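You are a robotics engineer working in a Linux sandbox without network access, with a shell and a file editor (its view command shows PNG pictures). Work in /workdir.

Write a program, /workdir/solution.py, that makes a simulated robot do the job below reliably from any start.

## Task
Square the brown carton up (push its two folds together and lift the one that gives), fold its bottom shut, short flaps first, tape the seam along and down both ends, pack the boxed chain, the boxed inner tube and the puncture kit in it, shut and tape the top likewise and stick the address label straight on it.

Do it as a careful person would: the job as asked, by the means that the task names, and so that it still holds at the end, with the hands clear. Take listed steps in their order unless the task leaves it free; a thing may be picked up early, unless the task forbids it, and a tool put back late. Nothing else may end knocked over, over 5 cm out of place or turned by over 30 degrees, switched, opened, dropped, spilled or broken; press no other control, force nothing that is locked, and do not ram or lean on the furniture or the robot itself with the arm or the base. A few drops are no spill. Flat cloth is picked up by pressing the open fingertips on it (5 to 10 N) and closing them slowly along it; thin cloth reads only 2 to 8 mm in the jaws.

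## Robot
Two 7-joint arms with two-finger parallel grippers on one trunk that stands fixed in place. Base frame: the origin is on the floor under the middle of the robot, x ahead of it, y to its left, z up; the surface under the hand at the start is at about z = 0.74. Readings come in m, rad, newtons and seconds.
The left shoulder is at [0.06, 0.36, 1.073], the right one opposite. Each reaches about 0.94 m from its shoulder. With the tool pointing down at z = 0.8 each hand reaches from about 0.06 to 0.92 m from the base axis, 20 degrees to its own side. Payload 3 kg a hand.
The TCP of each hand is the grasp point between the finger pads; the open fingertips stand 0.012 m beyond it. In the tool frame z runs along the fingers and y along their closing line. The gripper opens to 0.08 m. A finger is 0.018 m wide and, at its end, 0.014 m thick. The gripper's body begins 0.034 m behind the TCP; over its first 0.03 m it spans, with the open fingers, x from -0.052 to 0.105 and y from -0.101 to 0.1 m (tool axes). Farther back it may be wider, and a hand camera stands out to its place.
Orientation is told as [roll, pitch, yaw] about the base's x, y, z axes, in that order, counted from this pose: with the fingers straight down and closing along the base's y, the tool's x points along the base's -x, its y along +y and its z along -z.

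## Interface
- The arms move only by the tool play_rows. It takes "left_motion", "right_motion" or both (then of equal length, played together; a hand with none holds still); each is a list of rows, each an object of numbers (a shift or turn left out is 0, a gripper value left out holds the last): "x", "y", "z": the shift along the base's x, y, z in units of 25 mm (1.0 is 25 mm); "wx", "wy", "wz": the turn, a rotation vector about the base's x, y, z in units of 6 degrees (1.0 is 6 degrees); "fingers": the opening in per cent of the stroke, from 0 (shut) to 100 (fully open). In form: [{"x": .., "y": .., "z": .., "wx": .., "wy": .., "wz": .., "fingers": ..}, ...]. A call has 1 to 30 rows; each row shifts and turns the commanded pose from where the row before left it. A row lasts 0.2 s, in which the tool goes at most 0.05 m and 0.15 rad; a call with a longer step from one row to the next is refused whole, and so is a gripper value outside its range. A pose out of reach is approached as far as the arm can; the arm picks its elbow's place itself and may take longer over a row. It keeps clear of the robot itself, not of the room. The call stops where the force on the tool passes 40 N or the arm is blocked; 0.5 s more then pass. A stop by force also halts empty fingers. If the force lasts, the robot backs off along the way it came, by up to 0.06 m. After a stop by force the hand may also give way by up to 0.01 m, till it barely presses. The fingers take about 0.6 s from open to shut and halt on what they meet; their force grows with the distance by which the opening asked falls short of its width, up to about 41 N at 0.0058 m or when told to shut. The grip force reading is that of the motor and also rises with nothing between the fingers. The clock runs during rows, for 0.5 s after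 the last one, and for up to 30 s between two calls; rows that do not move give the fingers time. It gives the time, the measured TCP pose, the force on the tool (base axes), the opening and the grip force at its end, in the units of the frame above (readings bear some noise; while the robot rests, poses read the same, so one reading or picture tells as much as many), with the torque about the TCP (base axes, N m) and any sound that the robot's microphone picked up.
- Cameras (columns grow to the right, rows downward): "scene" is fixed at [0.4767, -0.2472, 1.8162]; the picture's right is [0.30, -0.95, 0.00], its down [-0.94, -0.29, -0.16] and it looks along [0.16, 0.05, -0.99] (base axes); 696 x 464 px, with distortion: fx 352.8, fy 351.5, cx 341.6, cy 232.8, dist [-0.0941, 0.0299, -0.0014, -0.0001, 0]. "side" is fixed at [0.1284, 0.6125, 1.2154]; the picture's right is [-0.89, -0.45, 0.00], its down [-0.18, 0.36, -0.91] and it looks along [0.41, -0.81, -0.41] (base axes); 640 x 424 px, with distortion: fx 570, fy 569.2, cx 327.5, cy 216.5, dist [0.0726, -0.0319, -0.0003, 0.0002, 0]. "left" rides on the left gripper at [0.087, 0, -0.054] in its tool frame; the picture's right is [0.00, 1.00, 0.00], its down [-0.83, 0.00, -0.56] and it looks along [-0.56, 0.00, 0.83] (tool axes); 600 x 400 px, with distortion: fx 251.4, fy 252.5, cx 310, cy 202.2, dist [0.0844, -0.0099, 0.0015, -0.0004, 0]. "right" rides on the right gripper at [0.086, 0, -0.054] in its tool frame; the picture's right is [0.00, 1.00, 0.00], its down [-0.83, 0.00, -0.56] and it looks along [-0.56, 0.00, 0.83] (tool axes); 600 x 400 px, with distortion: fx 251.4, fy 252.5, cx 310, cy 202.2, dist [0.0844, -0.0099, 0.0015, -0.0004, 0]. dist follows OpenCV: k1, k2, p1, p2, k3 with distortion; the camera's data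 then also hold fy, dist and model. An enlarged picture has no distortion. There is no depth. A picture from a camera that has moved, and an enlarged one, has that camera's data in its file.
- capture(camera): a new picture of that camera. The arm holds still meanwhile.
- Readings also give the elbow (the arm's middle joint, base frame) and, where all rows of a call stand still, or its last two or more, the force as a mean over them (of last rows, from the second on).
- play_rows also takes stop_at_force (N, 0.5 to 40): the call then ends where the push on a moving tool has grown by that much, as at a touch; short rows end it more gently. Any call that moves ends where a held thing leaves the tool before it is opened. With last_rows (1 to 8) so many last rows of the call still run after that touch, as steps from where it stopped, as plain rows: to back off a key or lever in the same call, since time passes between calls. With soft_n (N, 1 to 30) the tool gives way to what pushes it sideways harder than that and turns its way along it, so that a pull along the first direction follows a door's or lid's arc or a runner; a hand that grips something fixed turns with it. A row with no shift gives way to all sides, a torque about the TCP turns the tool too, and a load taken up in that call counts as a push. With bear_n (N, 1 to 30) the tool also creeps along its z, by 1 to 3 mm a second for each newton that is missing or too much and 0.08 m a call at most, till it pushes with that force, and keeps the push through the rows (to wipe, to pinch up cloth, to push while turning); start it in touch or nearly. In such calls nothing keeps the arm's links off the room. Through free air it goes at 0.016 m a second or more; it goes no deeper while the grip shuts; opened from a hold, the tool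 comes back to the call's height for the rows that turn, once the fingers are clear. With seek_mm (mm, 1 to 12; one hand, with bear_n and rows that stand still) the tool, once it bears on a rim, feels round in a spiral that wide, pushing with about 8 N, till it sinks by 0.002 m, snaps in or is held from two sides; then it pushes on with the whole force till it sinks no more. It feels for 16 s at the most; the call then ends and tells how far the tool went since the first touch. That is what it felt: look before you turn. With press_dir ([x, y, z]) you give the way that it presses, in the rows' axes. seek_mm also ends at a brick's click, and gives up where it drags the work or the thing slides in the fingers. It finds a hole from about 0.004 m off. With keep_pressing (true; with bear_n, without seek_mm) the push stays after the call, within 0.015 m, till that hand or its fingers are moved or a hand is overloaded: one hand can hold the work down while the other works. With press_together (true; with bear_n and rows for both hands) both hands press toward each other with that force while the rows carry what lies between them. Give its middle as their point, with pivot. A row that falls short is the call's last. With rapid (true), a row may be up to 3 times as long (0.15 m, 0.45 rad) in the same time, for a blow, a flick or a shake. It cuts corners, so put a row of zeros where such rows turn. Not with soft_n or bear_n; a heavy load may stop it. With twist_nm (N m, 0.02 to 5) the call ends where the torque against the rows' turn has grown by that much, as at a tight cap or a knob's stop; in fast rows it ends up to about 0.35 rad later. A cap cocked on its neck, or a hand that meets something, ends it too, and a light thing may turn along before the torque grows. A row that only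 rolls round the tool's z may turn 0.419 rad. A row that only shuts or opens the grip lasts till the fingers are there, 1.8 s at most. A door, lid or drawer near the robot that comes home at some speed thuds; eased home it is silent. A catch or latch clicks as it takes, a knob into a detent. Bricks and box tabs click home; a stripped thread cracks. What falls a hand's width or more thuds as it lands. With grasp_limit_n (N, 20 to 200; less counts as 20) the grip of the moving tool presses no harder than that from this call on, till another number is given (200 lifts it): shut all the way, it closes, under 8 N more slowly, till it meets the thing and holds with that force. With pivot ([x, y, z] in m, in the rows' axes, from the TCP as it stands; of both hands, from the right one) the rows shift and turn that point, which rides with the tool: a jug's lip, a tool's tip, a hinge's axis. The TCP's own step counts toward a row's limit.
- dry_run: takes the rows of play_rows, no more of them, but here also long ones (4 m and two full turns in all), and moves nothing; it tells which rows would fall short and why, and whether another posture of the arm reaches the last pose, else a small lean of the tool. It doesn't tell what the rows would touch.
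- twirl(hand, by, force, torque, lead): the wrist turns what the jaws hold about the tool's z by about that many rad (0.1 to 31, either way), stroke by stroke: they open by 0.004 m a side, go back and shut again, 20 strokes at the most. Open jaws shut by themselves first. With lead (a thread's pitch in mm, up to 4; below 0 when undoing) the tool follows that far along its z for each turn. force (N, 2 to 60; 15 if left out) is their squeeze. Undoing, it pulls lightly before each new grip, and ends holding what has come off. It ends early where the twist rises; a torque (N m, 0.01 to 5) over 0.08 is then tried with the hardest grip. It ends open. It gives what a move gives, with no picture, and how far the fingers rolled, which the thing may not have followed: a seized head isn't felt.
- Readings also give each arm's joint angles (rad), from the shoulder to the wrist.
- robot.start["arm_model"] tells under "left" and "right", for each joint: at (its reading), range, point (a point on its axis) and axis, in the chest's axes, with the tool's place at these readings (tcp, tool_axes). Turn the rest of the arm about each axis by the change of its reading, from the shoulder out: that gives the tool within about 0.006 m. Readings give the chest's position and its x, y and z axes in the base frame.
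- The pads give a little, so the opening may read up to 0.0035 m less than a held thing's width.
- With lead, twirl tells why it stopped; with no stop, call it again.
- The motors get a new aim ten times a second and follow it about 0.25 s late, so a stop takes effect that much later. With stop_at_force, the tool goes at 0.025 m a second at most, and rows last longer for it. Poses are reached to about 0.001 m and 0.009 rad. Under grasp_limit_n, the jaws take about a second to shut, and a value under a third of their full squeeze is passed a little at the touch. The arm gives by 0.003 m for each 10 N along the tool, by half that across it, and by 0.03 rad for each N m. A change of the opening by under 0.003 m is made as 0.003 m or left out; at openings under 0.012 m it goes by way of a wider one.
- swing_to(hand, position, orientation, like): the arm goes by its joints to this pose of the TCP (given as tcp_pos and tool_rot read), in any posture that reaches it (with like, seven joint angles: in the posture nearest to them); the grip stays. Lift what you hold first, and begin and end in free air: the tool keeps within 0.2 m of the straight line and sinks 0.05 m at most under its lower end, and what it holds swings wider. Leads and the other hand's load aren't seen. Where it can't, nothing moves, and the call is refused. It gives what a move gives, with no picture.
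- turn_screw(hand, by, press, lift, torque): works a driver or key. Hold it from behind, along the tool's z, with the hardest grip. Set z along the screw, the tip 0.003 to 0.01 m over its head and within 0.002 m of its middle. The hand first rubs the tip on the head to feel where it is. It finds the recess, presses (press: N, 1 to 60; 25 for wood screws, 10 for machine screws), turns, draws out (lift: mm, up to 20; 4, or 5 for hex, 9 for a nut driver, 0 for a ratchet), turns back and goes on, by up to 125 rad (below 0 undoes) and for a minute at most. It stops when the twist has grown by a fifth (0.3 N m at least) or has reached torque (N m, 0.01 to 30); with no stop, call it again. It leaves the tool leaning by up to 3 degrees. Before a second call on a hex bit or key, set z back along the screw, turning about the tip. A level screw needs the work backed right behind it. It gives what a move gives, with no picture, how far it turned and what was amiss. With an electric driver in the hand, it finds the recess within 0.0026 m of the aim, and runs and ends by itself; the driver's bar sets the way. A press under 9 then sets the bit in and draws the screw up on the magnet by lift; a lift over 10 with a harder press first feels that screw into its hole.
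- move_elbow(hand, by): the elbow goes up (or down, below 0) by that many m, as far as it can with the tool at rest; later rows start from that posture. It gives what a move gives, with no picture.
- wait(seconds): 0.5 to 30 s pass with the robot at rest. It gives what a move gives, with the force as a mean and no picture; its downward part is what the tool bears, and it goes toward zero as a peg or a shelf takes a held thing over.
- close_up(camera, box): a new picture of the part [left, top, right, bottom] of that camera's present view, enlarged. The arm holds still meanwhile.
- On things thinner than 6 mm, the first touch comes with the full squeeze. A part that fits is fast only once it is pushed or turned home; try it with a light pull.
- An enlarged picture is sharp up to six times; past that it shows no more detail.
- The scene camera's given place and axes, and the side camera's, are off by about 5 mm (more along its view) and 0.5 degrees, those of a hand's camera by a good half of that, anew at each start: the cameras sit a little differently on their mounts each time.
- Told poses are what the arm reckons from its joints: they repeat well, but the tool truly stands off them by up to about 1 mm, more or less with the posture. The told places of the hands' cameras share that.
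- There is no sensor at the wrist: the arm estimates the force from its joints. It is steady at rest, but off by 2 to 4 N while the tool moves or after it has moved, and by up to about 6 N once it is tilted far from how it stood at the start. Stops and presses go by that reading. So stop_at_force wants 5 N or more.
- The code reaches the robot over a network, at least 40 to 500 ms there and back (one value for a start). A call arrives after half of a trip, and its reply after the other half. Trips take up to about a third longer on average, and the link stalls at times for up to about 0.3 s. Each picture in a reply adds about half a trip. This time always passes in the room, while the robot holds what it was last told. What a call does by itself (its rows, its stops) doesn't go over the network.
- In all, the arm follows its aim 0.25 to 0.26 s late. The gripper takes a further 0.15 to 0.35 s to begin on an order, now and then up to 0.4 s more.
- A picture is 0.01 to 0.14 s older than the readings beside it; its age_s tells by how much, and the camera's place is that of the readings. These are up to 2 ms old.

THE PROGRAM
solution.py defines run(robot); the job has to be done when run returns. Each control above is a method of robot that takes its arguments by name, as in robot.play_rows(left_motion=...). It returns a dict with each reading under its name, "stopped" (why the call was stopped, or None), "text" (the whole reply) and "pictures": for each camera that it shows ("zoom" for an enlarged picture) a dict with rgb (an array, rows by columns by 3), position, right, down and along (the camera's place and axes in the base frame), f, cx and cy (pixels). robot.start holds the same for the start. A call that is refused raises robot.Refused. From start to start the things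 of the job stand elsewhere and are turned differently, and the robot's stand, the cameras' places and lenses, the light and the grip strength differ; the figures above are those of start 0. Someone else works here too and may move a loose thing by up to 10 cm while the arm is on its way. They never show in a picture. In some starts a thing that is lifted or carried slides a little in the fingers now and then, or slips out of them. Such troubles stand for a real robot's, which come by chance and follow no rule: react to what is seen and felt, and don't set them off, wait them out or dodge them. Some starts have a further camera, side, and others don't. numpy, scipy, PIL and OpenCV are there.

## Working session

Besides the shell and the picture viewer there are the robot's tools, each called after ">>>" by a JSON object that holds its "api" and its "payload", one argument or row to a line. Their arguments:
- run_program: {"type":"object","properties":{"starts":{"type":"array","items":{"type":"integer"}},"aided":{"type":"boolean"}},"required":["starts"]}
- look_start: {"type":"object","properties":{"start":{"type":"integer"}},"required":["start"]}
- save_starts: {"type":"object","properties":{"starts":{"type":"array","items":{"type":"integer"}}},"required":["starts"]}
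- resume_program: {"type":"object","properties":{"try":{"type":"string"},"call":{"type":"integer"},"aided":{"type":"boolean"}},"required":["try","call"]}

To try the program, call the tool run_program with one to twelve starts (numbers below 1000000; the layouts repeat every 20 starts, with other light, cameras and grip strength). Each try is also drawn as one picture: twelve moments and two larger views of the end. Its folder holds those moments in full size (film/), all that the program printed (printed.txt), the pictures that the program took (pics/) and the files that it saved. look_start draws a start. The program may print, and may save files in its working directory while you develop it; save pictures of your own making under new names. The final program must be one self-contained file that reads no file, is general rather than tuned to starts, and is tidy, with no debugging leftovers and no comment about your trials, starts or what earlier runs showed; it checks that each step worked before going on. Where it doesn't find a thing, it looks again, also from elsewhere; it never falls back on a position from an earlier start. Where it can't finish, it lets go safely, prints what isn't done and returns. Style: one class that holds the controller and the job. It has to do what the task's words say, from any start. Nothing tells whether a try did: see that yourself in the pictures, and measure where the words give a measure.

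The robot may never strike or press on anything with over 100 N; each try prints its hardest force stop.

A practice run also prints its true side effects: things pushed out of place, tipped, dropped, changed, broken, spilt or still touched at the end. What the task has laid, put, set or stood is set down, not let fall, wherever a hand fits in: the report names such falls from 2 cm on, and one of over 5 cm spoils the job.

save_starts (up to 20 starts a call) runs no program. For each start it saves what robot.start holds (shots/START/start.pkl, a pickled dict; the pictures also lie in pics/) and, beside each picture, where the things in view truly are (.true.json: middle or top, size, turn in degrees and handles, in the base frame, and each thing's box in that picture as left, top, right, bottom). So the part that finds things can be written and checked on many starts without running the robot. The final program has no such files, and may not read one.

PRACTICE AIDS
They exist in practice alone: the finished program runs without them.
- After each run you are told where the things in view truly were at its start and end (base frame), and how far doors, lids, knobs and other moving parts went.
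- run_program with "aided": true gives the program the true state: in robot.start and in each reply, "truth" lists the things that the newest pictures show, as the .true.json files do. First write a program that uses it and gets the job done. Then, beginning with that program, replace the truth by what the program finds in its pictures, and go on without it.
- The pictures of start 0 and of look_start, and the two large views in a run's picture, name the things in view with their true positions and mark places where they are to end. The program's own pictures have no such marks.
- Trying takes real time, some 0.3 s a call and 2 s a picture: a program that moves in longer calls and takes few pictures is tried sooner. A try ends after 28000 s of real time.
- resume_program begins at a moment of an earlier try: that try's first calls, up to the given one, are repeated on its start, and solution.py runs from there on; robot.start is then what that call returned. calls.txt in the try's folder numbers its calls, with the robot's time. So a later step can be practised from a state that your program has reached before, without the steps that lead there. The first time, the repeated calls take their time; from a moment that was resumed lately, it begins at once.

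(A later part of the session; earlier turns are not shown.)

```bash
cd /workdir && cat src/c_see.py src/d_plan.py
```

```text
    # ------------------------------------------------------------------ pictures

    def develop(self, hand, picture):
        """Turn a picture into a view: no distortion, with the camera's place."""
        rgb = np.ascontiguousarray(picture["rgb"], np.uint8)
        lens = np.array([[picture["f"], 0, picture["cx"]],
                         [0, picture.get("fy", picture["f"]), picture["cy"]], [0, 0, 1.0]])
        valid = np.ones(rgb.shape[:2], np.uint8)
        if picture.get("dist") is not None:
            maps = cv2.initUndistortRectifyMap(lens, vec(*picture["dist"]), None, lens, rgb.shape[1::-1], cv2.CV_32F)
            rgb, valid = cv2.remap(rgb, *maps, cv2.INTER_CUBIC), cv2.remap(valid, *maps, cv2.INTER_NEAREST)
        view = SimpleNamespace(
            hand=hand, rgb=rgb, lens=lens, eye=vec(*picture["position"]), edges={},
            axes=np.column_stack([picture[k] for k in ("right", "down", "along")]),
            valid=cv2.erode(valid, np.ones((11, 11)), borderValue=0),
            robot=[box for h in SIDE for box in hand_boxes(self.pose(h), self.gap(h))])
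        self.remount(view, self.mount[hand])
        return view

    @staticmethod
    def remount(view, error):
        view.eye = view.eye + view.axes @ error[:3]
        view.axes = view.axes @ Rotation.from_rotvec(error[3:]).as_matrix()

    @staticmethod
    def project(view, points):
        pixels = (points - view.eye) @ (view.axes @ view.lens.T)
        return (pixels[..., :2] / np.maximum(pixels[..., 2:], 1e-3)).astype(np.float32)

    def sample(self, view, points):
        """The colours at a grid of points, and which of those are in plain sight."""
        pixels = self.project(view, points)
        if not hasattr(view, "clear"):
            view.clear = view.valid.copy()
            for box in view.robot:
                corners = outline([box], 0.02, 0)[0]
                corners = corners[(corners - view.eye) @ view.axes[:, 2] > 0.03]
                if len(corners):
                    cv2.fillConvexPoly(view.clear, cv2.convexHull(self.project(view, corners).astype(np.int32)), 0)
            view.clear = cv2.erode(view.clear, np.ones((9, 9)))
        return (cv2.remap(view.rgb, pixels, None, cv2.INTER_LINEAR),
                cv2.remap(view.clear, pixels, None, cv2.INTER_NEAREST) > 0)

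    def plan_view(self, view, height, pitch):
        """The table as seen from straight above: its points, colours and visibility."""
        x, y = np.meshgrid(np.arange(0.15, 1.1, pitch), np.arange(-0.85, 0.6, pitch), indexing="ij")
        points = np.dstack([x, y, np.full(x.shape, TABLE + height)])
        rgb, seen = self.sample(view, points)
        return points, rgb, seen & (np.linalg.norm(points - view.eye, axis=-1) < 0.65)

    def calibrate(self, views):
        """Find how the hand cameras sit on their mounts, from features that several views share."""
        sift = cv2.SIFT_create(1500, contrastThreshold=0.02)
        rays, marks = [], []
        for view in views:
            points, rgb, seen = self.plan_view(view, 0.03, 0.0012)
            window = np.ix_(*(np.arange(used[0], used[-1] + 1) for used in map(np.flatnonzero, (seen.any(1), seen.any(0)))))
            points, rgb, seen = points[window], rgb[window], seen[window]
            grey = cv2.cvtColor(rgb, cv2.COLOR_RGB2GRAY)
            found = sift.detect(grey, cv2.erode(seen.astype(np.uint8), np.ones((9, 9))))
            found = list({k.pt: k for k in found if k.size < 14}.values())
            for k in found:
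                k.angle = 0
            found, described = sift.compute(grey, found)
            spots = np.array([(k.pt[1], k.pt[0], 0) for k in found]) - (0.25, 0.25, 0)
            rays.append(unit(points[0, 0] + 0.0012 * spots - view.eye))
            marks.append(unit(described))

        def miss(eye_a, ray_a, eye_b, ray_b):
            return (unit(np.cross(ray_a, ray_b)) * (eye_b - eye_a)).sum(-1)

        matches = []
        for i, j in itertools.combinations(range(len(views)), 2):
            alike = marks[i] @ marks[j].T
            a, b = np.arange(len(alike)), alike.argmax(1)
            good = (alike.argmax(0)[b] == a) & (alike[a, b] > 0.88)
            a, b = rays[i][a[good]], rays[j][b[good]]
            normal = np.cross(b, np.cross(a, b))
            height = views[i].eye[2] + a[:, 2] * (normal @ (views[j].eye - views[i].eye)) / (normal * a).sum(1)
            good = ((abs(miss(views[i].eye, a, views[j].eye, b)) < 0.018) & ((a * b).sum(1) < 0.99)
                    & (height > TABLE - 0.04) & (height < TABLE + 0.2))
            weight = min(1.0, 5 / math.sqrt(good.sum() + 1))
            matches += [(i, j, p @ views[i].axes, q @ views[j].axes, weight) for p, q in zip(a[good], b[good])]
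        if len(matches) < 100:
            return False
        first, second, ray_a, ray_b, weight = (np.array(column) for column in zip(*matches))
        axes, eyes = np.array([v.axes for v in views]), np.array([v.eye for v in views])
        owner = [list(SIDE).index(v.hand) for v in views]
        mount_spread, arm_spread = vec(2, 2, 4, 4, 4, 4) / 1e3, vec(4, 4, 4, 8, 8, 8) / 1e4

        def residuals(x, scale):
            error = x[:12].reshape(2, 6)[owner] * mount_spread + x[12:].reshape(-1, 6) * arm_spread
            eye = eyes + np.einsum("nij,nj->ni", axes, error[:, :3])
            turned = axes @ Rotation.from_rotvec(error[:, 3:]).as_matrix()
            e = miss(eye[first], np.einsum("nij,nj->ni", turned[first], ray_a),
                     eye[second], np.einsum("nij,nj->ni", turned[second], ray_b)) / scale
            return np.r_[weight * np.sign(e) * np.sqrt(np.log1p(e * e)) * scale / 0.0007, x]

        x = np.zeros(12 + 6 * len(views))
        for scale in (0.005, 0.002, 0.001, 0.0007):
            x = least_squares(residuals, x, max_nfev=8, args=(scale,)).x
        errors = dict(zip(SIDE, x[:12].reshape(2, 6) * mount_spread))
        for view in views:
            self.remount(view, errors[view.hand])
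        self.mount = {h: self.mount[h] + errors[h] for h in SIDE}
        return True

    # ------------------------------------------------------------- fitting shapes

    @staticmethod
    def edge_maps(view, slack):
        """For 12 directions, how plainly (0 to 255) an edge runs within slack pixels of each pixel."""
        if 0 not in view.edges:
            light = np.log(view.rgb.astype(np.float32) + 12)
            row, column = np.mgrid[-7:8, -7:8]
            strengths = []
            for angle in np.arange(12) * 15:
                along, across = column * cos(angle) + row * sin(angle), row * cos(angle) - column * sin(angle)
                kernel = across * np.exp(-(along / 2.8) ** 2 / 2 - (across / 0.9) ** 2 / 2)
                strengths.append(np.linalg.norm(cv2.filter2D(light, -1, kernel / abs(kernel).sum() * 2), axis=-1))
            strengths = np.array(strengths)
            peak = cv2.dilate(strengths.max(0), np.ones((3, 3)))
            floor = 1.2 * np.median(strengths[:, view.valid > 0]) + 0.015
            background = np.array([cv2.blur(s, (9, 9)) for s in strengths])
            crisp = np.maximum(strengths - 0.7 * background, 0)
            view.edges[0] = np.rint(255 * crisp / (crisp + floor) * (strengths / (peak + 1e-6)) ** 2 * view.valid).astype(np.uint8)
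        if slack not in view.edges:
            disc = cv2.getStructuringElement(cv2.MORPH_ELLIPSE, (2 * slack - 1,) * 2)
            view.edges[slack] = np.array([cv2.GaussianBlur(cv2.dilate(m, disc), (0, 0), 0.4 + slack / 2)
                                          for m in view.edges[0]])
        return view.edges[slack]

    def score(self, views, thing, places, slack=0.0, others=(), stride=1):
        """For each place, how much of the thing's visible outline lies on edges of the views."""
        middle = places.mean(0)
        solids = [placed(middle, box) for box in thing.boxes] + list(others)
        near = np.ptp(places[:, :2], axis=0).max() < 0.05
        total, count = np.zeros(len(places)), np.zeros(len(places))
        for view in views:
            points = spread(middle[None], thing.points)[0]
            seen = np.flatnonzero(~hidden(points, view.eye, solids + (view.robot if near else [])))[::stride]
            if not len(seen):
                continue
            pixel = np.linalg.norm(points.mean(0) - view.eye) / view.lens[0, 0]
            maps = self.edge_maps(view, round(slack / pixel))
            height, width = maps.shape[1:]
            for part in np.array_split(np.arange(len(places)), 1 + len(places) // 1500):
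                here = self.project(view, spread(places[part], thing.points[seen]))
                way = self.project(view, spread(places[part], (thing.points + 0.002 * thing.directions)[seen])) - here
                channel = np.round(np.arctan2(way[..., 1], way[..., 0]) * 12 / np.pi) % 12
                inside = ((here > 5) & (here < (width - 6, height - 6))).all(-1)
                rows = (here[..., 1] + channel * height).astype(np.float32)
                values = cv2.remap(maps.reshape(-1, width), here[..., 0], rows, cv2.INTER_LINEAR)
                total[part] += (values * inside).sum(1) / 255
                count[part] += inside.sum(1)
        return total / np.maximum(count, max(0.7 * count.max(), 10))

    def colour_match(self, views, thing, place):
        """1 if enough of a thing's top has its colour at this place, and less if not."""
        if thing.colour is None:
            return 1.0
        centre, _, half = thing.boxes[0]
        top = spread(place[None], centre + lattice((0, 0, 1), (0.9, 0.9, 0), (0.15, 0.15, 1)) * half)
        matches = [0.0]
        for view in views:
            rgb, seen = self.sample(view, top)
            if seen.mean() > 0.3:
                matches.append(thing.colour(*colours_of(rgb, np.median(view.rgb[::8, ::8].max(-1))))[seen].mean())
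        return min(1.0, 0.4 + 3 * max(matches))

    def fit(self, views, thing, guess, reach=0.02, turn=6, others=()):
        """The place near a guess where a shape fits the views best, and how well it fits."""
        lever = np.linalg.norm(thing.points[:, :2], axis=1).max()

        def grid(step):
            return vec(step, step, np.degrees(step / lever))

        steps = [0.009, 0.0045, 0.002, 0.0007][reach < 0.05:]
        places = lattice(guess, (reach, reach, turn), grid(steps[0]))
        scores = self.score(views, thing, places, 0.7 * steps[0], others, 1 + int(len(thing.points) * steps[0] / 1.5))
        results = []
        while len(results) < (3 if reach < 0.05 else 8) and scores.max() > 0:
            place = places[scores.argmax()]
            scores[(abs(places - place) < grid(1.6 * steps[0])).all(1)] = 0
            for span, step in zip(steps, steps[1:]):
                close = lattice(place, grid(span), grid(step))
                fine = self.score(views, thing, close, 0.7 * step * (step > 0.001), others)
                place = close[fine.argmax()]
            results.append((place, fine.max() * self.colour_match(views, thing, place)))
        return max(results, key=lambda result: result[1], default=(vec(*guess), 0.0))

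    @staticmethod
    def patches(points, rgb, seen, wanted):
        """The places and sizes of the rectangles round the patches of a colour in a plan view."""
        mask = (wanted(*colours_of(rgb, np.median(rgb[seen].max(-1)))) & seen).astype(np.uint8)
        mask = cv2.morphologyEx(mask, cv2.MORPH_CLOSE, np.ones((5, 5)))
        mask = cv2.morphologyEx(mask, cv2.MORPH_OPEN, np.ones((5, 5)))
        pitch = points[1, 0, 0] - points[0, 0, 0]
        for contour in cv2.findContours(mask, cv2.RETR_EXTERNAL, cv2.CHAIN_APPROX_SIMPLE)[0]:
            (column, row), size, angle = cv2.minAreaRect(contour)
            heading = wrap(90 * (size[0] > size[1]) - angle, 0, 180)
            yield vec(*points[0, 0, :2] + pitch * vec(row, column), heading), pitch * (np.sort(size)[::-1] + 1)

    def guesses(self, views, thing):
        """Rough places of a thing, from patches of its colour that have about its size."""
        found, (centre, _, half) = [], thing.boxes[0]
        for view in views:
            for place, size in self.patches(*self.plan_view(view, centre[2] + half[2], 0.002), thing.colour):
                found.append((abs(np.log(size / (2 * half[:2]))).sum(), place))
        places = []
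        for misfit, place in sorted(found, key=lambda f: f[0]):
            if misfit < 1.3 and all(np.linalg.norm((place - other)[:2]) > 0.015 for other in places):
                places.append(place)
        return [shifted(place + (0, 0, flip), *-centre[:2]) for place in places[:4]
                for flip in ((0, 180) if centre[0] else (0,))]

    def recognise(self, name, views, hint, thing=None):
        """Where a thing is in the views, or None: first near the hint, then wherever else it may be."""
        thing = thing or SHAPES[name]
        others = self.obstacles(without=(name, TRAY_NAME))
        enough = 0.36 if thing.colour else 0.24
        place, quality = self.fit(views, thing, hint, 0.014, 6, others)
        if quality < enough * 1.15:
            fits = [self.fit(views, thing, guess, 0.014, 12, others)
                    for guess in (self.guesses(views, thing) if thing.colour else ())]
            if max([q for _, q in fits], default=0) < enough:
                fits.append(self.fit(views, thing, hint, 0.15, 35, others))
            place, quality = max(fits + [(place, quality)], key=lambda f: f[1])
        self.quality = quality
        return vec(*place[:2], wrap(place[2], -90) if name == GUN else wrap(place[2], 0, 180)) if quality >= 0.85 * enough else None

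    def read_table(self, views):
        """Find the table's front edge, and the heaps of cloth that the hands have to keep off."""
        layers = [self.plan_view(view, 0.0, 0.004) for view in views]
        points, seen = layers[0][0], np.array([layer[2] for layer in layers])
        colours = np.ma.array([layer[1] for layer in layers], mask=np.repeat(~seen[..., None], 3, -1))
        rgb, seen = np.ma.median(colours, axis=0).filled(0).astype(np.uint8), seen.any(0)
        middle = seen & (abs(points[..., 1] + 0.12) < 0.4)
        wood = (middle & tint(30, 14, 0.33)(*colours_of(rgb, 1))).sum(1) / (middle.sum(1) + 20)
        self.edge = points[np.argmax(np.convolve(wood > 0.5, np.ones(6), "valid") == 6), 0, 0] - 0.004
        self.clutter = [placed(place, (Z * 0.021, EYE, vec(*size, 0.042) / 2))
                        for place, size in self.patches(points, rgb, seen, cloth_colour) if size[1] > 0.11]

    # -------------------------------------------------------- choosing where to work

    def kinematics(self, hand, joints):
        """TCP positions, tool axes and Jacobians for many postures."""
        model = self.arms[hand]
        turn, shift = np.tile(self.chest[1], (len(joints), 1, 1)), np.tile(self.chest[0], (len(joints), 1))
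        axes, points = [], []
        for axis, point, angle in zip(model["axis"], model["point"], (joints - model["at"]).T):
            axes.append(turn @ axis)
            points.append(turn @ point + shift)
            turn = turn @ rot(unit(vec(*axis)), np.degrees(angle))
            shift = points[-1] - turn @ point
        tcp, axes = turn @ model["tcp"] + shift, np.stack(axes, 1)
        jacobian = np.concatenate([np.cross(axes, tcp[:, None] - np.stack(points, 1)), axes], 2)
        return tcp, turn @ np.transpose(model["tool_axes"]), jacobian.transpose(0, 2, 1)

    def joint_margin(self, path, posture, places):
        """For each place, how far the joints keep from their limits along a path; below 0 if out of reach."""
        margin = np.ones(len(places))
        for hand in SIDE:
            low, high = np.transpose(self.arms[hand]["range"])
            low[3] = 0.55                              # a straighter elbow adds no reach
            low[5] += 0.15                             # the arm does not swing its elbow to spare this joint
            joints = np.tile(posture, (len(places), 1))
            for number, (position, axes, _) in enumerate(key[hand] for key in path if hand in key):
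                position, axes = spread(places, position[None])[:, 0], rot(Z, places[:, 2]) @ axes
                for left_to_go in range(9 if number else 22, -1, -1):
                    tcp, tool, jacobian = self.kinematics(hand, joints)
                    error = np.c_[position - tcp, Rotation.from_matrix(axes @ tool.transpose(0, 2, 1)).as_rotvec()]
                    ease = (np.exp((low - joints) / 0.3) - np.exp((joints - high) / 0.3)) * 0.15 * (left_to_go > 3)
                    wanted = error[..., None] - jacobian @ ease[..., None]
                    step = ease + (jacobian.transpose(0, 2, 1) @ np.linalg.solve(
                        jacobian @ jacobian.transpose(0, 2, 1) + 1e-4 * np.eye(6), wanted))[..., 0]
                    joints = np.clip(joints + step / np.maximum(1, abs(step).max(1, keepdims=True) / 0.4), low, high)
                miss = np.linalg.norm(error * vec(1, 1, 1, 0.2, 0.2, 0.2), axis=1)
                spare = np.minimum(joints - low, high - joints).min(1)
                margin = np.minimum(margin, np.where(miss > 0.002, -10 * miss, spare))
        return margin

    def arm_gap(self, wrists, places):
        """For each place, how far either wrist keeps from the other arm, as seen from above."""
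        gaps, ends = [], [spread(places, points)[..., :2] for points in wrists.transpose(1, 0, 2)]
        for hand, own, foreign in zip(SIDE, ends, ends[::-1]):
            shoulder = (self.chest[0] + self.chest[1] @ self.arms[hand]["point"][1])[:2]
            arm, way = own - shoulder, foreign - shoulder
            part = np.clip((way * arm).sum(-1) / (arm * arm).sum(-1), 0, 1)
            gaps.append(np.linalg.norm(way - part[..., None] * arm, axis=-1).min(1, initial=1))
        return np.min(gaps, axis=0)

    def obstacles(self, without=()):
        return self.clutter + [placed(place, box) for name, place in self.things.items() if name not in without
                               for box in SOLIDS[name]]

    def rate(self, job, places):
        """How well each place suits a piece of work: 1 is ample and 0 is the limit."""
        if isinstance(job, dict):
            return np.max([self.rate(way, places) for way in job.values()], axis=0)

        def room(points, boxes):
            return lambda some: distance(spread(some, points), boxes).min(1) / 0.02

        feet, obstacles = job.carton[job.carton[:, 2] < 0.005], self.obstacles()
        tests = [lambda some: (spread(some, feet)[..., 0].min(1) - self.edge + job.overhang) / 0.02,
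                 lambda some: (self.arm_gap(job.wrists, some) - 0.14) / 0.04,
                 room(job.low[::9], obstacles), room(job.carton[::15], job.visitors),
                 room(job.low, obstacles), room(job.carton, job.visitors)]
        tests += [lambda some, part=part: self.joint_margin(*part, some) / 0.2 for part in job.parts]
        rating = np.ones(len(places))
        for test in tests:
            hopeful = np.flatnonzero(rating >= min(0, rating.max() - 0.3))
            for part in np.array_split(hopeful, 1 + len(hopeful) // 300):
                rating[part] = np.minimum(rating[part], test(places[part]))
        return rating

    def best_place(self, jobs):
        """A place that suits the next piece of work, and as many of the following ones as can be."""
        places = lattice((0.56, -0.12, -4), (0.11, 0.21, 20), (0.01, 0.014, 5))
        rating = self.rate(jobs[0], places)
        places, rating = (a[rating >= min(0.4, rating.max())] for a in (places, rating))
        for job in jobs[1:]:
            further = np.minimum(rating, self.rate(job, places))
            if further.max() < 0.4:
                break
            places, rating = places[further >= 0.4], further[further >= 0.4]
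        crowd = apart(places[:, None], places) < 0.025
        return places[np.argmax(rating + 0.01 * (crowd @ rating) - 0.008 * abs(places[:, 2] + 4))]

    @staticmethod
    def standing_ways(aside=0.0, *parts):
        """The hands may turn the lying carton over different parts of their swing."""
        return {swing: work(flat_boxes() if parts else carton_boxes("lying"), *parts,
                            ([{hand: (p + Y * aside, *rest) for hand, (p, *rest) in key.items()}
                              for path in standing_up(swing) for key in path][::2], BESIDE), overhang=0.06)
                for swing in (29, 21)}

    def squaring_ways(self):
        _, bend, ease = squaring()
        return self.standing_ways(-0.025, ([at_folds(0.193, -0.193)] + bend[::3] + ease[::3] + ease[-2:], BESIDE))

    def taping_job(self, stance):
        paths = taping(stance)
        gun = paths.far_end[:2] + paths.rise[-1:] + paths.second_half[::6] + paths.descent + paths.away[:1]
        return work(carton_boxes(stance, (90, 90, 45, 45, 0)), (gun, WITH_GUN),
                    ([{"left": holding(0, 0.06, HINGE[stance], flank(1, 40))}], BESIDE),
                    errand=[key_at(self.things[GUN], {"right": (GUN_GRIP, down(0), None)})])

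    @staticmethod
    def turning_job():
        return work(carton_boxes("inverted"), *(([key for path in flip for key in path][::2], BESIDE) for flip in turning_over()))

    @staticmethod
    def splaying_job():
        return work(carton_boxes("upright"), (splaying()[0][::3], BESIDE))

    def packing_ways(self, name):
        """For each hand that can pick a thing up: how it does so, and what that asks of the carton's place."""
        ways, place = {}, self.things[name]
        for hand, side in SIDE.items():
            margins = {yaw: self.joint_margin([raised(grasping(name, hand, yaw), z) for z in (0.2, 0)],
                                              ABOVE[:6] + (-math.radians(abs(yaw)),), place[None])[0]
                       for yaw in (0, -180 * side)}
            yaw = max(margins, key=lambda y: margins[y] + 0.2 * (y == 0))
            if margins[yaw] > 0.05:
                fetch = [key_at(place, raised(grasping(name, hand, yaw), z)) for z in (0, 0.04, 0.08, 0.12)]
                ways[hand, yaw] = work(carton_boxes("upright", (0, 0, -79, -79, 0)),
                                       ([raised(lowering(name, hand), z) for z in (0.2, 0)], BESIDE), errand=fetch)
        if not ways:
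            raise Failure(f"the {name} is out of reach")
        return ways

    @staticmethod
    def shutting_job():
        return work(carton_boxes("upright"), ([short_fold("upright", 0, 0.1, 0.012), short_fold("upright", 135, 0.036)], BESIDE),
                    (scooping("left")[:6] + scooping("right")[:6], BESIDE))

    def labelling_job(self, aside=0.0):
        boxes = [(centre + Y * aside, *rest) for centre, *rest in carton_boxes("upright", (90, 90, 90, 90, 0))]
        return work(boxes, (laying(HINGE["upright"])[::3], WITH_LABEL),
                    errand=[key_at(self.things[LABEL_NAME], key) for key in peeling()])
```

```bash
cd /workdir && sed -n 1,330p src/e_job.py
```

```text
    # ------------------------------------------------------------------- looking

    def photos(self, hands=SIDE):
        return [self.develop(hand, self.call("capture", camera=hand)["pictures"][hand]) for hand in hands]

    def watch(self, turn=0):
        """Pictures of the carton from its two sides."""
        target = origin(self.place) + Z * CEILING[self.stance] / 2.2
        self.travel(both(lambda s: lookout(target, 25 + turn + 90 * s)), slack=0.1)
        return self.photos()

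    def match_carton(self, views, stance, guess, angles, free, reach):
        """Fit the carton's place and the free ones of its angles; gives place, angles and quality."""
        def quality(index, value):
            trial = np.where(np.arange(5) == index, value, angles)
            return self.score(views, shape(carton_boxes(stance, trial)), place[None], 0.001, others)[0]

        others, angles = self.obstacles(), angles.copy()
        place, best = self.fit(views, shape(carton_boxes(stance, angles)), guess, reach, 5 + 170 * reach, others)
        for spans in ((45, 45, 45, 45, 24), (6, 6, 6, 6, 3))[:2 * bool(free)]:
            for index in free:
                values = angles[index] + np.linspace(-1, 1, 7 + spans[index] // 3) * spans[index]
                angles[index] = max(values, key=lambda v: quality(index, v) - 0.0002 * abs(v - angles[index]))
            place, best = self.fit(views, shape(carton_boxes(stance, angles)), place, 0.005, 2, others)
        return place, angles, best

    def find_carton(self, *free):
        """Measure the carton, which may also be as it formerly was. free are the angles that may have changed."""
        states = [(self.stance, self.place, self.angles)] + [self.former] * bool(self.former)
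        for turn in (0, -35, 30):
            views, fits = self.watch(turn), []
            for reach in (0.018, 0.13):
                fits += [(state[0], *self.match_carton(views, *state, free, reach)) for state in states]
                stance, place, angles, quality = max(fits, key=lambda fit: fit[3])
                if quality > 1.3 * CARTON_FIT and (abs(place - self.place) < (0.009, 0.009, 4)).all():
                    break
            if quality > CARTON_FIT:
                self.stance, self.place, self.angles, self.former = stance, place, angles, None
                return views
        raise Failure("the carton is not to be seen")

    def expect(self, stance, place, angles):
        """Note how the carton should be after the next move; the next look decides whether it is."""
        self.former = self.stance, self.place, self.angles
        self.stance, self.place, self.angles = stance, place, vec(*angles)

    def locate(self, name, hand):
        """Find a thing from where the hand is, or else from elsewhere; tells whether it has moved."""
        before = self.things[name]
        for bearing in (None, 180, 180 + 70 * -SIDE[hand]):
            if bearing is not None:
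                self.travel({hand: lookout(origin(before), bearing, 0.12, 0.34)}, slack=0.1)
            place = self.recognise(name, self.photos([hand]), before)
            if place is not None:
                self.things[name] = place
                return bearing is not None or apart(place, before) > 0.015
        raise Failure(f"the {name} is not to be seen")

    def stays(self, name, place, hands):
        """Whether the hands, from where they are, still see a thing in its place."""
        seen = self.recognise(name, self.photos(hands), place)
        return seen is not None and apart(seen, place) < 0.009

    def survey(self, attempt):
        """Look over the table, check the cameras against each other and find all the things."""
        def viewpoint(x, y, z, yaw, tilt):
            def pose(s):
                axes = down(-s * yaw) @ rot(Y, tilt)
                return vec(x - 0.04 * attempt, s * (y + 0.04 * attempt) - 0.13, z) - axes @ CAMERA, axes, STROKE
            return both(pose)

        views = []
        for spot in ((0.60, 0.29, 1.15, 0, 34), (0.64, 0.36, 1.10, 80, 34), (0.73, 0.29, 1.12, 150, 15), (0.56, 0.36, 1.05, 90, 0)):
            self.travel(viewpoint(*spot), slack=0.1)
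            views += self.photos()
        if not self.calibrate(views):
            raise Failure("the pictures have too little in common")
        self.read_table(views)
        self.things = {}
        for name in (KIT, TUBE, CHAIN, TRAY_NAME, GUN, LABEL_NAME, FLAT):
            goods = [self.things[n] for n in GOODS if n in self.things]
            hint = vec(self.edge + 0.2, {GUN: -0.5, LABEL_NAME: -0.3, FLAT: -0.15}.get(name, 0.2), -90 * (name == GUN))
            place = self.recognise(name, views, np.mean(goods, 0) if goods and name in (*GOODS, TRAY_NAME) else hint)
            if place is None:
                raise Failure(f"the {name} is not to be seen")
            self.things[name] = place
        self.place, self.gun_home = self.things.pop(FLAT), self.things[GUN]

    # ----------------------------------------------------------- moving the carton

    def bring(self, goal, hands, **options):
        """Move hands that have hold of the carton so that it comes to another place."""
        hold = {hand: (*seen_from(self.place, self.aim[hand]), None) for hand in hands}
        path = [key_at(place, hold) for place in np.linspace(self.place, goal, 7)]
        self.move(path[:1] * 3 * ("bear_n" in options) + path[1:], **options)
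        self.place = vec(*goal)

    def drag(self, goal):
        """Slide the flat carton under the fingertips; where only one hand reaches it, without turning it."""
        key, aside = dragging(0.115), {}
        if self.joint_margin([key], BESIDE, self.place[None])[0] < 0.05:
            hand = "left" if self.place[1] > 0 else "right"
            key, aside, goal = {hand: dragging(0)[hand]}, parked(other(hand)), vec(*goal[:2], self.place[2])
        self.travel(key_at(self.place, raised(key, 0.018)) | aside)
        self.move([key], self.place, 0.006)
        self.bring(goal, key, speed=0.008, turn=0.04, bear_n=7)

    def pinch_and_carry(self, goal, key):
        """Carry the open carton by its upright flaps."""
        self.travel(key_at(self.place, raised(key, 0.045)) | ({} if "left" in key else parked("left")))
        self.gently([key], self.place)
        self.grip(key, 0)
        if any(abs(self.gap(hand) - BOARD) > 0.003 for hand in key):
            raise Failure("a flap was missed")
        self.step({hand: Z * 0.008 for hand in key})
        self.bring(goal, key, speed=0.015)
        self.step({hand: Z * -0.0075 for hand in key}, speed=0.004)
        self.grip(key, 0.04)

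    def squeeze(self, path):
        """Close both hands on the carton and make sure that they bear on it."""
        before = self.force("left") - self.force("right")
        self.move(path, self.place, 0.005)
        if (self.force("left") - self.force("right") - before) @ rot(Z, self.place[2]) @ Y < 6:
            raise Failure("the hands found no hold on the carton")

    def clamp_and_carry(self, goal):
        """Carry the carton between the fingertips of both hands."""
        def key(spare, lift=0.0):
            return clamping(Z * (HINGE[self.stance] - 0.02 + lift), (WIDTH + BOARD) / 2 + spare, 22, -5)

        self.travel(key(0.02, 0.04), self.place)
        self.gently([key(0.02)], self.place)
        self.squeeze([key(-0.005)])
        self.move([key(-0.005, 0.01)], self.place, 0.006)
        self.bring(goal, SIDE, speed=0.015, turn=0.06)
        self.move([key(-0.005), key(0.025)], self.place, 0.005)

    def carry(self, goal):
        """Take the carton elsewhere in the way that its state allows, and look where it has come to be."""
        if self.stance == FLAT:
            self.drag(goal)
            return self.find_flat()
        if self.stance == "upright" and max(self.angles[:2]) < 20:
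            self.pinch_and_carry(goal, pinching_ends(0.04))
        elif self.stance == "inverted" and max(self.angles[2:4]) < 20:
            side = 1 if self.place[2] < -50 else -1
            self.pinch_and_carry(goal - (0, 0, 180 * (side > 0)),
                                 {"right": (vec(0, side * WIDTH / 2, 0.228), down(90 + 90 * side), 0.04)})
            self.place[2] = wrap(self.place[2], 0, 180)
        else:
            self.clamp_and_carry(goal)
        self.find_carton()

    def make_room(self, *jobs):
        """Move the carton if its place does not suit the next piece of work; gives the best way to do that work."""
        for _ in range(4):
            rating = self.rate(jobs[0], self.place[None])[0] if abs(self.place[2]) < 50 else -9
            if rating > 0.15:
                break
            goal = self.best_place(jobs)
            if self.rate(jobs[0], goal[None])[0] < rating + 0.2:
                break
            self.carry(goal)
        if self.rate(jobs[0], self.place[None])[0] < -0.4:
            raise Failure("there is no room to work")
        return self.best_way(jobs[0])

    def best_way(self, job):
        return max(job, key=lambda way: self.rate(job[way], self.place[None])[0]) if isinstance(job, dict) else None

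    def tumble(self, paths, stance, shift=0.0, spin=0.0):
        """Turn the carton by a quarter between both hands."""
        approach, squeeze, turn, land, release = paths
        if self.stance == stance:
            return
        place = self.place
        self.travel(approach[0], place)
        self.move(approach[1:], place)
        self.squeeze(squeeze)
        self.expect(stance, shifted(place, shift, 0, spin), (90 * (stance == "on end"),) * 4 + (0,))
        self.move(turn, place, 0.015, 0.08)
        self.move(land, place, 0.004)
        self.move(release, place, 0.008)
        self.find_carton(4)
        if self.stance != stance:
            raise Failure("the carton did not turn")

    # ------------------------------------------------------------------- the job

    def find_flat(self):
        for height in (0.15, 0.26):
            self.travel(raised(at_folds(0.15, -0.15), height), self.place, slack=0.1)
            place = self.recognise(FLAT, self.photos(), self.place)
            if place is not None:
                self.place = place
                return
        raise Failure("the flat carton is not to be seen")

    def square_up(self, attempt):
        """Push the two folds together, lift the one that gives, and bend the walls past square."""
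        fold = FOLDS / 2
        if distance(spread(self.place[None], SHAPES[FLAT].points), [placed(self.things[GUN], b) for b in SOLIDS[GUN]]).min() < 0.04:
            self.take_gun(0.012)
            self.put_down("right", self.gun_home - (0, 0.06, 0))
        beside = at_folds(fold + 0.007, -fold - 0.007)
        for last_look in (False, True):
            self.find_flat()
            self.make_room(self.squaring_ways())
            self.travel(raised(beside, 0.04), self.place)
            if last_look or self.stays(FLAT, self.place, SIDE):
                break
        self.gently([beside], self.place)
        self.move([at_folds(fold - 0.001, -fold - 0.007)], self.place, 0.004)
        if not self.move([{"right": at_folds(0, 0.015 - fold)["right"]}], self.place, 0.002, stop_at_force=8):
            raise Failure("the folds were not between the hands")
        left, right = ((p + axes @ vec(-0.009, 0, 0.012))[1] for p, axes in (seen_from(self.place, self.pose(hand)) for hand in SIDE))
        start, bend, ease = squaring(left, left - right, 1 + attempt / 5)
        self.move(start + bend, self.place, 0.01, 0.06)
        self.pause(4)
        self.move(ease, self.place, 0.01, 0.06)
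        self.expect("lying", shifted(self.place, 0, left - fold - 0.025), (0, 0, 0, 0, -9))
        self.find_carton(4)
        if self.stance == FLAT or abs(self.angles[4]) > 25:
            raise Failure("the carton did not stay open")

    def stand_up(self, attempt):
        self.tumble(standing_up(self.best_way(self.standing_ways()), self.angles[4]), "inverted", spin=-90)

    def fold_short_flaps(self, attempt):
        """Bend the short flaps well in, so that they stay near the level."""
        bottom = self.stance == "inverted"
        if not bottom:
            self.make_room(*self.closing_jobs())
        fold = functools.partial(short_fold, self.stance, across=self.place[2] < -50)
        arc = [(0, 0.05), (15, 0.05), (30, 0.05), (45, 0.04), (60, 0.04), (75, 0.032), (90, 0.032), (105, 0.032), (120, 0.032),
               (135, 0.036)] + [(144, 0.039), (153, 0.04)] * bottom
        self.travel(fold(0, 0.1, 0.012), self.place)
        self.move([fold(0, 0.05, 0.012)] + [fold(a, r) for a, r in arc], self.place)
        self.pause(9)
        self.move([fold(a, 0.03, 0.005) for a in range(arc[-1][0] - 15, 59, -15)], self.place)
        self.angles[:2] = 92 if bottom else 80
        self.find_carton(0, 1)
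        if min(self.angles[:2]) < (83 if bottom else 65):
            raise Failure("the short flaps did not stay in")

    def set_long_flaps(self, arc):
        """Press the long flaps shut, so that they stay half way."""
        self.move([long_fold(self.stance, a, r) for a, r in arc], self.place)
        self.pause(9)
        self.move([long_fold(self.stance, a, 0.05, 0.005) for a in (75, 60, 45, 30)], self.place)
        self.angles[:4] = (92, 92, 51, 51) if self.stance == "inverted" else (88, 88, 37, 37)
        self.find_carton(2, 3)
        if min(self.angles[2:4]) < 27:
            raise Failure("the long flaps did not stay in")

    def fold_long_bottom_flaps(self, attempt):
        self.make_room(self.taping_job("inverted"), self.turning_job())
        self.travel(long_fold("inverted", 0, 0.11, 0.02), self.place)
        self.move([long_fold("inverted", 0, 0.055, 0.015)], self.place)
        self.set_long_flaps([(0, 0.055), (15, 0.055), (30, 0.052), (45, 0.052), (60, 0.05), (75, 0.05), (85, 0.05), (92, 0.05)])

    def fold_long_top_flaps(self, attempt):
        """The right hand holds the short flaps down till the left long flap lies over them."""
        def hold(height):
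            return {"right": holding(0, -0.05, height, flank(-1, 18))}

        left, right = scooping("left"), scooping("right")
        self.travel(left[0] | hold(0.17), self.place)
        self.move([left[1] | hold(0.12), left[2] | hold(0.089)] + left[3:], self.place)
        self.move([hold(0.16)] + right[:2], self.place, 0.025)
        self.move(right[2:], self.place)
        self.set_long_flaps([(75, 0.05), (85, 0.05), (93, 0.05)])

    def take(self, name, key, width, limit, lift=0.04):
        """Pick a thing up, unless it is seen to have been moved while the hand came down; tells whether it did."""
        (hand, (position, axes, _)), = key.items()
        for last_look in (False, True):
            self.move([raised(key, 0.15)], self.things[name], 0.03)
            if self.locate(name, hand):
                return False
            self.move([raised(key, 0.035)], self.things[name], 0.025)
            if last_look or self.stays(name, self.things[name], [hand]):
                break
        self.gently([key], self.things[name])
        self.grip([hand], 0, limit)
        if abs(self.gap(hand) - width + 0.001) > 0.005:
            raise Failure(f"the {name} was missed")
        self.load[hand] = name, (position, axes)
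        self.step({hand: Z * lift})
        return True

    def take_gun(self, lift):
        grasp = {"right": (GUN_GRIP, down(0), 0.05)}
        for _ in range(4):
            self.travel(raised(grasp, 0.15), self.things[GUN])
            if self.take(GUN, grasp, 0.023, 30, lift):
                return
        raise Failure("the tape gun does not stay in its place")

    def put_down(self, hand, place):
        """Set down what a hand holds."""
        name, (position, axes) = self.load[hand]
        key, self.things[name] = {hand: (position, axes, None)}, place
        if np.linalg.norm(self.pose(hand)[0] - placed(place, key[hand])[0]) > 0.11:
            self.travel(raised(key, 0.03), place, speed=0.035)
        self.move([raised(key, 0.012)], place)
        self.move([raised(key, -0.006)], place, 0.004, stop_at_force=6)
        self.grip([hand], self.gap(hand) + 0.02)
        del self.load[hand]
        self.step({hand: Z * 0.06}, speed=0.025)

    def return_gun(self, attempt):
        """See that the gun lies in its old place, and put it there if not."""
        for _ in range(3):
            self.travel({"right": (GUN_GRIP + Z * 0.15, down(0), 0.05)}, self.things[GUN])
            self.locate(GUN, "right")
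            if apart(self.things[GUN], self.gun_home) < 0.03:
                return
            self.take_gun(0.015)
            self.put_down("right", self.gun_home)
        raise Failure("the tape gun is not back in its place")

    def measure_sag(self, otherwise):
        """See how far the gun has turned in the jaws, from where the edges of its handle meet in the picture."""
        if abs(self.gap("right") - 0.022) > 0.006:
            raise Failure("the tape gun has slipped")
        view, = self.photos(["right"])
        rows, edges, misfit = np.arange(20, 240, 4), [], 0.0
        light = np.log(cv2.GaussianBlur(view.rgb, (0, 0), 1.5)[rows] + 12.0)
```

```bash
cd /workdir && sed -n 330,640p src/e_job.py
```

```text
        light = np.log(cv2.GaussianBlur(view.rgb, (0, 0), 1.5)[rows] + 12.0)
        reddening = np.gradient(light[..., 0] - light[..., 1], axis=1)[:, 40:-40]
        for columns in (reddening.argmax(1) + 40, reddening.argmin(1) + 40):
            slope, offset = siegelslopes(columns, rows)
            edges.append(vec(-1, slope, offset))
            misfit = max(misfit, np.median(abs(slope * rows + offset - columns)))
        way = self.pose("right")[1].T @ view.axes @ np.linalg.solve(view.lens, np.cross(*edges))
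        sag = math.degrees(math.atan(-way[2] / way[0]))
        self.quality = sag, misfit
        if misfit > 4 or not -8 < sag < GUN_SAG:
            sag = otherwise
        elif -3 < sag < 1.5:                           # no more than the picture's noise
            sag = 0.0
        self.load["right"] = GUN, (GUN_GRIP, gun_hold(sag))
        return sag

    def roller_lag(self):
        """How far the gun's roller stays behind where it was sent, along the carton's axes."""
        _, (grip, hold) = self.load["right"]
        there, sent = (p + axes @ hold.T @ (GUN_ROLLER - grip) for p, axes in (self.pose("right"), self.aim["right"]))
        return (there - sent) @ rot(Z, self.place[2])

    def feel_far_wall(self, path):
        """Touch the far end with the roller; gives the carton's place as felt."""
        place = self.place
        self.move(path[:2], place, 0.02)
        for _ in range(4):
            self.move(path[2:], place, 0.005)
            lag = self.roller_lag()[0]
            place = shifted(place, max(lag, 0) - 0.005)
            if lag > 0.002:
                return place
        raise Failure("the gun found no wall")

    def round_near_edge(self, path, place):
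        """Bring the roller round the near edge, farther out if it hangs on it; gives the carton's place as felt."""
        for _ in range(3):
            self.move(path, place, 0.006, 0.06)
            if self.roller_lag()[2] < 0.002:
                return place
            place = shifted(place, -0.006)
        raise Failure("the gun hangs on the near edge")

    def run_tape(self, attempt):
        """Run the tape up the far end, along the seam and down the near end, while the left hand holds the flaps."""
        def bridge(height, opening=None, aside=(0, 0)):
            return {"left": holding(aside[0] - 0.06, aside[1], top + height, rot(Y, -30) @ down(0), opening)}

        def steady(y, height):
            return {"left": holding(0, y, top + height, flank(1, 40))}

        stance, top = self.stance, HINGE[self.stance] + BOARD / 2
        self.make_room(self.taping_job(stance), self.turning_job() if stance == "inverted" else self.labelling_job())
        self.travel(key_at(self.place, bridge(0.08, STROKE)) | parked("right"))
        self.move([bridge(0.03, STROKE), bridge(-0.005, 0.062)], self.place, 0.008)
        self.take_gun(0.04)
        self.travel(taping(stance).far_end[0], self.place, top + 0.02, 0.025)

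        sag = self.measure_sag(GUN_SAG)
        twist = np.interp(self.now["right_gripper_force"], (16, 20, 30), (22, 17, 8)) + 2 * attempt
        slide = 0.0004 * (twist - 3)
        place = self.feel_far_wall(taping(stance, sag).far_end)
        self.move(taping(stance, sag, twist).rise, place, 0.005, 0.06)
        place = shifted(place, -0.002)
        self.move(taping(stance, sag, twist, slide).corner, place, 0.005, 0.06)
        sag = self.measure_sag(sag)
        self.move(taping(stance, sag, twist, slide).landing, place, 0.005, 0.06)
        slide += np.clip(self.roller_lag()[2] - 0.004, -0.005, 0.01)

        paths = taping(stance, sag, twist, slide)
        self.expect(stance, self.place, (90, 90, 90, 90, self.angles[4]))
        self.move(paths.first_half, place, 0.009)
        self.move([bridge(0.03)], place, 0.01)
        self.move([bridge(0.06, aside=(-0.03, 0.17)), steady(0.17, 0.05), steady(0.06, 0.02)], place, 0.035, 0.14)
        self.move([steady(0.06, -0.006)], place, 0.006)
        self.move(paths.second_half, place, 0.012, 0.09)
        place = self.round_near_edge(paths.rounding, place)
        self.move(paths.descent, place, 0.005, 0.06)

        cuts = self.cuts
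        for keys in (paths.cut[:2], *([key] for key in paths.cut[2:])):
            if self.cuts == cuts:
                self.move(keys, place, 0.006, 0.06)
        self.move(paths.away, place, 0.02)
        self.move([steady(0.06, 0.03), steady(0.2, 0.13)], place, 0.025)
        self.put_down("right", self.gun_home)

    def is_taped(self):
        return self.tape_is_whole(self.find_carton() + self.look_at_ends())

    def tape(self, attempt):
        if not (attempt and self.is_taped()):
            self.run_tape(attempt)
            if not self.is_taped():
                raise Failure("the tape does not cover the seam and both ends")
        self.angles[:4] = 90

    def look_at_ends(self):
        middle, along = origin(self.place) + Z * (HINGE[self.stance] - 0.02), rot(Z, self.place[2]) @ X * LENGTH / 2
        self.travel({"left": lookout(middle - along, 145, 0.18, 0.22), "right": lookout(middle + along, -55, 0.16, 0.17)}, slack=0.1)
        return self.photos()

    def band_contrast(self, view, line):
        """For each point of a line on the carton, how much the colour there differs from that on both sides of it."""
        points = line[:, None] + np.outer(np.linspace(-0.06, 0.06, 61), Y)
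        rgb, seen = self.sample(view, spread(self.place[None], points.reshape(-1, 3)).reshape(points.shape))
        warmth = cv2.blur(np.log((rgb[..., 0] + 8.0) / (rgb[..., 2] + 8.0)), (3, 1))
        shifts = [(np.minimum(abs(warmth[:, i - 6] - warmth[:, i - 18]), abs(warmth[:, i + 6] - warmth[:, i + 18]))
                   * seen[:, i - 18:i + 19].all(1)) for i in range(20, 41)]
        return max(shifts, key=np.sum)

    def tape_is_whole(self, views):
        """Whether the tape shows all along the seam and well down both ends; the last two views are of the ends."""
        top, end = HINGE[self.stance] + BOARD / 2, (LENGTH + BOARD) / 2
        seam = np.array([(x, 0, top) for x in np.linspace(-0.095, 0.095, 20)])
        tails = [self.band_contrast(view, np.array([(s * end, 0, top - z) for z in (0.018, 0.024, 0.03)]))
                 for s, view in zip((-1, 1), views[-2:])]
        contrast = np.concatenate([np.max([self.band_contrast(view, seam) for view in views], axis=0), *tails])
        self.contrast = contrast
        return contrast.min() > 0.15

    def turn_onto_end(self, attempt):
        if self.stance == "inverted":
            self.make_room(self.turning_job())
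        self.tumble(turning_over()[0], "on end")

    def turn_upright(self, attempt):
        self.tumble(turning_over()[1], "upright", 0.03)

    def closing_jobs(self):
        """The work after packing; folding the first long flap may push the carton aside."""
        return self.shutting_job(), self.taping_job("upright"), self.labelling_job(), self.labelling_job(-0.015)

    def packing_jobs(self):
        return (*(self.packing_ways(name) for name in GOODS if name in self.things), *self.closing_jobs())

    def splay(self, attempt):
        """Bend the long top flaps outward, so that a hand fits into the carton."""
        self.make_room(self.splaying_job(), *self.packing_jobs())
        out, back = splaying()
        self.travel(out[0], self.place)
        self.move(out[1:], self.place)
        self.pause(9)
        self.move(back, self.place)
        self.angles[2:4] = -79
        self.find_carton(2, 3)
        if max(self.angles[2:4]) > -66:
            raise Failure("the long flaps did not stay out")

    def is_packed(self, name):
        """Whether a thing is to be seen in the carton, on its floor or on another thing."""
        views = self.find_carton()
        walls = [placed(self.place, box) for box in carton_boxes(self.stance, self.angles)]
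        for reach, floor, x in itertools.product((0.025, 0.06), (0.006, 0.05), (0, -0.06)):
            thing = shape(goods_boxes(name, floor), colour=SHAPES[name].colour)
            place, quality = self.fit(views, thing, shifted(self.place, x, 0, 90), reach, 600 * reach, walls)
            if quality > 0.36 and (abs(seen_from(self.place, (origin(place), EYE))[0]) < (0.1, 0.04, 1)).all():
                return True
        return False

    def pack(self, name, attempt):
        if not (attempt and self.is_packed(name)):
            self.put_in(name)
            if not self.is_packed(name):
                raise Failure(f"the {name} is not in the carton")
        del self.things[name]

    def put_in(self, name):
        for _ in range(4):
            hand, yaw = self.make_room(*self.packing_jobs())
            grasp, goal = grasping(name, hand, yaw), lowering(name, hand)
            self.travel(key_at(self.things[name], raised(grasp, 0.15)) | parked(other(hand)))
            if self.take(name, grasp, GOODS[name][1], 25):
                break
        else:
            raise Failure(f"the {name} does not stay in its place")
        self.travel(raised(goal, 0.08), self.place, speed=0.035)
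        self.move([raised(goal, 0.025)], self.place, 0.015)
        self.move([goal], self.place, 0.005, stop_at_force=9)
        self.grip([hand], GOODS[name][1] + 0.009)
        del self.load[hand]
        self.step({hand: Z * 0.04}, speed=0.01)
        if name == KIT:
            self.push_kit_aside(hand)

    def push_kit_aside(self, hand):
        """Open the fingers in the middle of the carton, which clears it for the other things."""
        key = {hand: (vec(0.001, 0, 0.033), lowering(CHAIN, hand)[hand][1], 0)}
        self.travel(raised(key, 0.03), self.place)
        self.gently([key], self.place)
        for opening in (0.04, 0.055, 0.072, 0.05):
            self.grip([hand], opening)

    def lay_label(self):
        """Peel the label off the feeder and lay it on the carton."""
        top, peel = HINGE["upright"] + BOARD / 2, peeling()
        self.make_room(self.labelling_job())
        self.travel({"right": lookout(origin(self.things[LABEL_NAME]) + Z * LABEL_HEIGHT, 200, 0.08, 0.22)} | parked("left"),
                    ceiling=0.13, slack=0.1)
        self.locate(LABEL_NAME, "right")
        self.swing("right", placed(self.things[LABEL_NAME], raised(peel[0], 0.16)["right"]), WITH_LABEL)
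        self.move(peel[:1], self.things[LABEL_NAME], 0.025)
        self.move(peel[1:], self.things[LABEL_NAME], 0.006)
        self.grip(["right"], 0)
        self.move([{"right": (peel[-1]["right"][0] + shift, peel[-1]["right"][1], None)}
                   for shift in (Z * 0.02, vec(0.01, 0, 0.06), vec(0.01, 0, 0.13))], self.things[LABEL_NAME], 0.008)
        lay = laying(top)
        self.move(lay[:1], self.place, 0.025)
        self.move(lay[1:], self.place, 0.005)
        self.grip(["right"], 0.012)
        position, axes, _ = lay[-1]["right"]
        self.move([{"right": (position + shift, axes, None)} for shift in (vec(-0.015, 0, 0.001), vec(-0.04, 0, 0.003))], self.place, 0.005)
        self.step({"right": Z * 0.17}, speed=0.03)
        self.swing("right", placed(self.place, (vec(0, -0.1, 0.28), down(60))), BESIDE)

    def find_label(self):
        """The label's place on the carton, or None."""
        views, thing = self.find_carton(), shape(label_boxes(HINGE["upright"] + BOARD / 2), colour=SHAPES[LABEL_NAME].colour)
        label, quality = self.fit(views, thing, shifted(self.place, -0.007, -0.036), 0.04, 15)
        return label if quality > 0.3 else None

    def stick_label(self, attempt):
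        top, label = HINGE["upright"] + BOARD / 2, self.find_label() if attempt else None
        if label is None:
            self.lay_label()
            label = self.find_label()
        if label is None:
            raise Failure("the label does not lie on the carton")
        dabs = [{"right": (vec(x, 0, top + z), down(0), 0.03)} for x in (0.04, 0, -0.04) for z in (0.022, 0.0095, 0.0095, 0.022)]
        self.travel(key_at(label, dabs[0]) | parked("left"), ceiling=0.13)
        self.move(dabs[1:], label, 0.006)
        label = self.find_label()
        if label is None or abs(wrap(label[2] - self.place[2], 0, 180)) > 8:
            raise Failure("the label is not straight on the carton")
        self.travel(parked("left") | parked("right"))

    def let_go(self):
        """Put down what the hands hold and take them clear of the work."""
        anyhow = functools.partial(contextlib.suppress, Failure, self.robot.Refused)
        self.aim = {hand: self.pose(hand) for hand in SIDE}
        for hand in SIDE:
            for _ in range(3):
                if hand in self.load and self.gap(hand) > 0.01:
                    with anyhow():
                        self.put_down(hand, self.things[self.load[hand][0]])
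            if hand in self.load:
                with anyhow():
                    self.step({hand: Z * (TABLE - self.pose(hand)[0][2])}, slack=0.1, stop_at_force=6)
            if self.load.pop(hand, None) or self.gap(hand) < 0.03:
                self.grip([hand], min(STROKE, self.gap(hand) + 0.025))
        for _ in range(3):
            with anyhow():
                self.step({hand: self.pose(hand)[1] @ vec(0.01, 0, -0.015) + Z * 0.01 for hand in SIDE}, slack=0.1)
                return self.travel(parked("left") | parked("right"), ceiling=CEILING["inverted"], slack=0.1)

    def steps(self):
        return [("find the things", self.survey),
                ("square the carton up", self.square_up),
                ("stand it on its top", self.stand_up),
                ("fold the short bottom flaps", self.fold_short_flaps),
                ("fold the long bottom flaps", self.fold_long_bottom_flaps),
                ("tape the bottom", self.tape),
                ("turn it onto its end", self.turn_onto_end),
                ("turn it upright", self.turn_upright),
                ("open the top", self.splay),
                *((f"pack the {name}", functools.partial(self.pack, name)) for name in GOODS),
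                ("fold the short top flaps", self.fold_short_flaps),
                ("fold the long top flaps", self.fold_long_top_flaps),
                ("tape the top", self.tape),
                ("put the tape gun back", self.return_gun),
                ("stick the label on", self.stick_label)]

    def perform(self, step):
        """Do a step; after a failure, take the hands clear, look again and try anew."""
        for attempt in range(3):
            try:
                return step(attempt)
            except (Failure, self.robot.Refused):
                self.let_go()
                if attempt == 2:
                    raise
                if self.stance in HINGE and not self.former and min(self.angles[2:4]) < 90:
                    self.find_carton(0, 1, 2, 3)
                elif self.stance != FLAT:
                    self.find_carton()

    def run(self):
        steps = self.steps()
        for number, (_, step) in enumerate(steps):
            try:
                self.perform(step)
            except (Failure, self.robot.Refused) as trouble:
                print(f"Stopped, since {trouble}. Not done: " + "; ".join(what for what, _ in steps[number:]) + ".")
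                return
        print("The carton is packed, taped and labelled.")


def run(robot):
    CartonPacker(robot).run()
```

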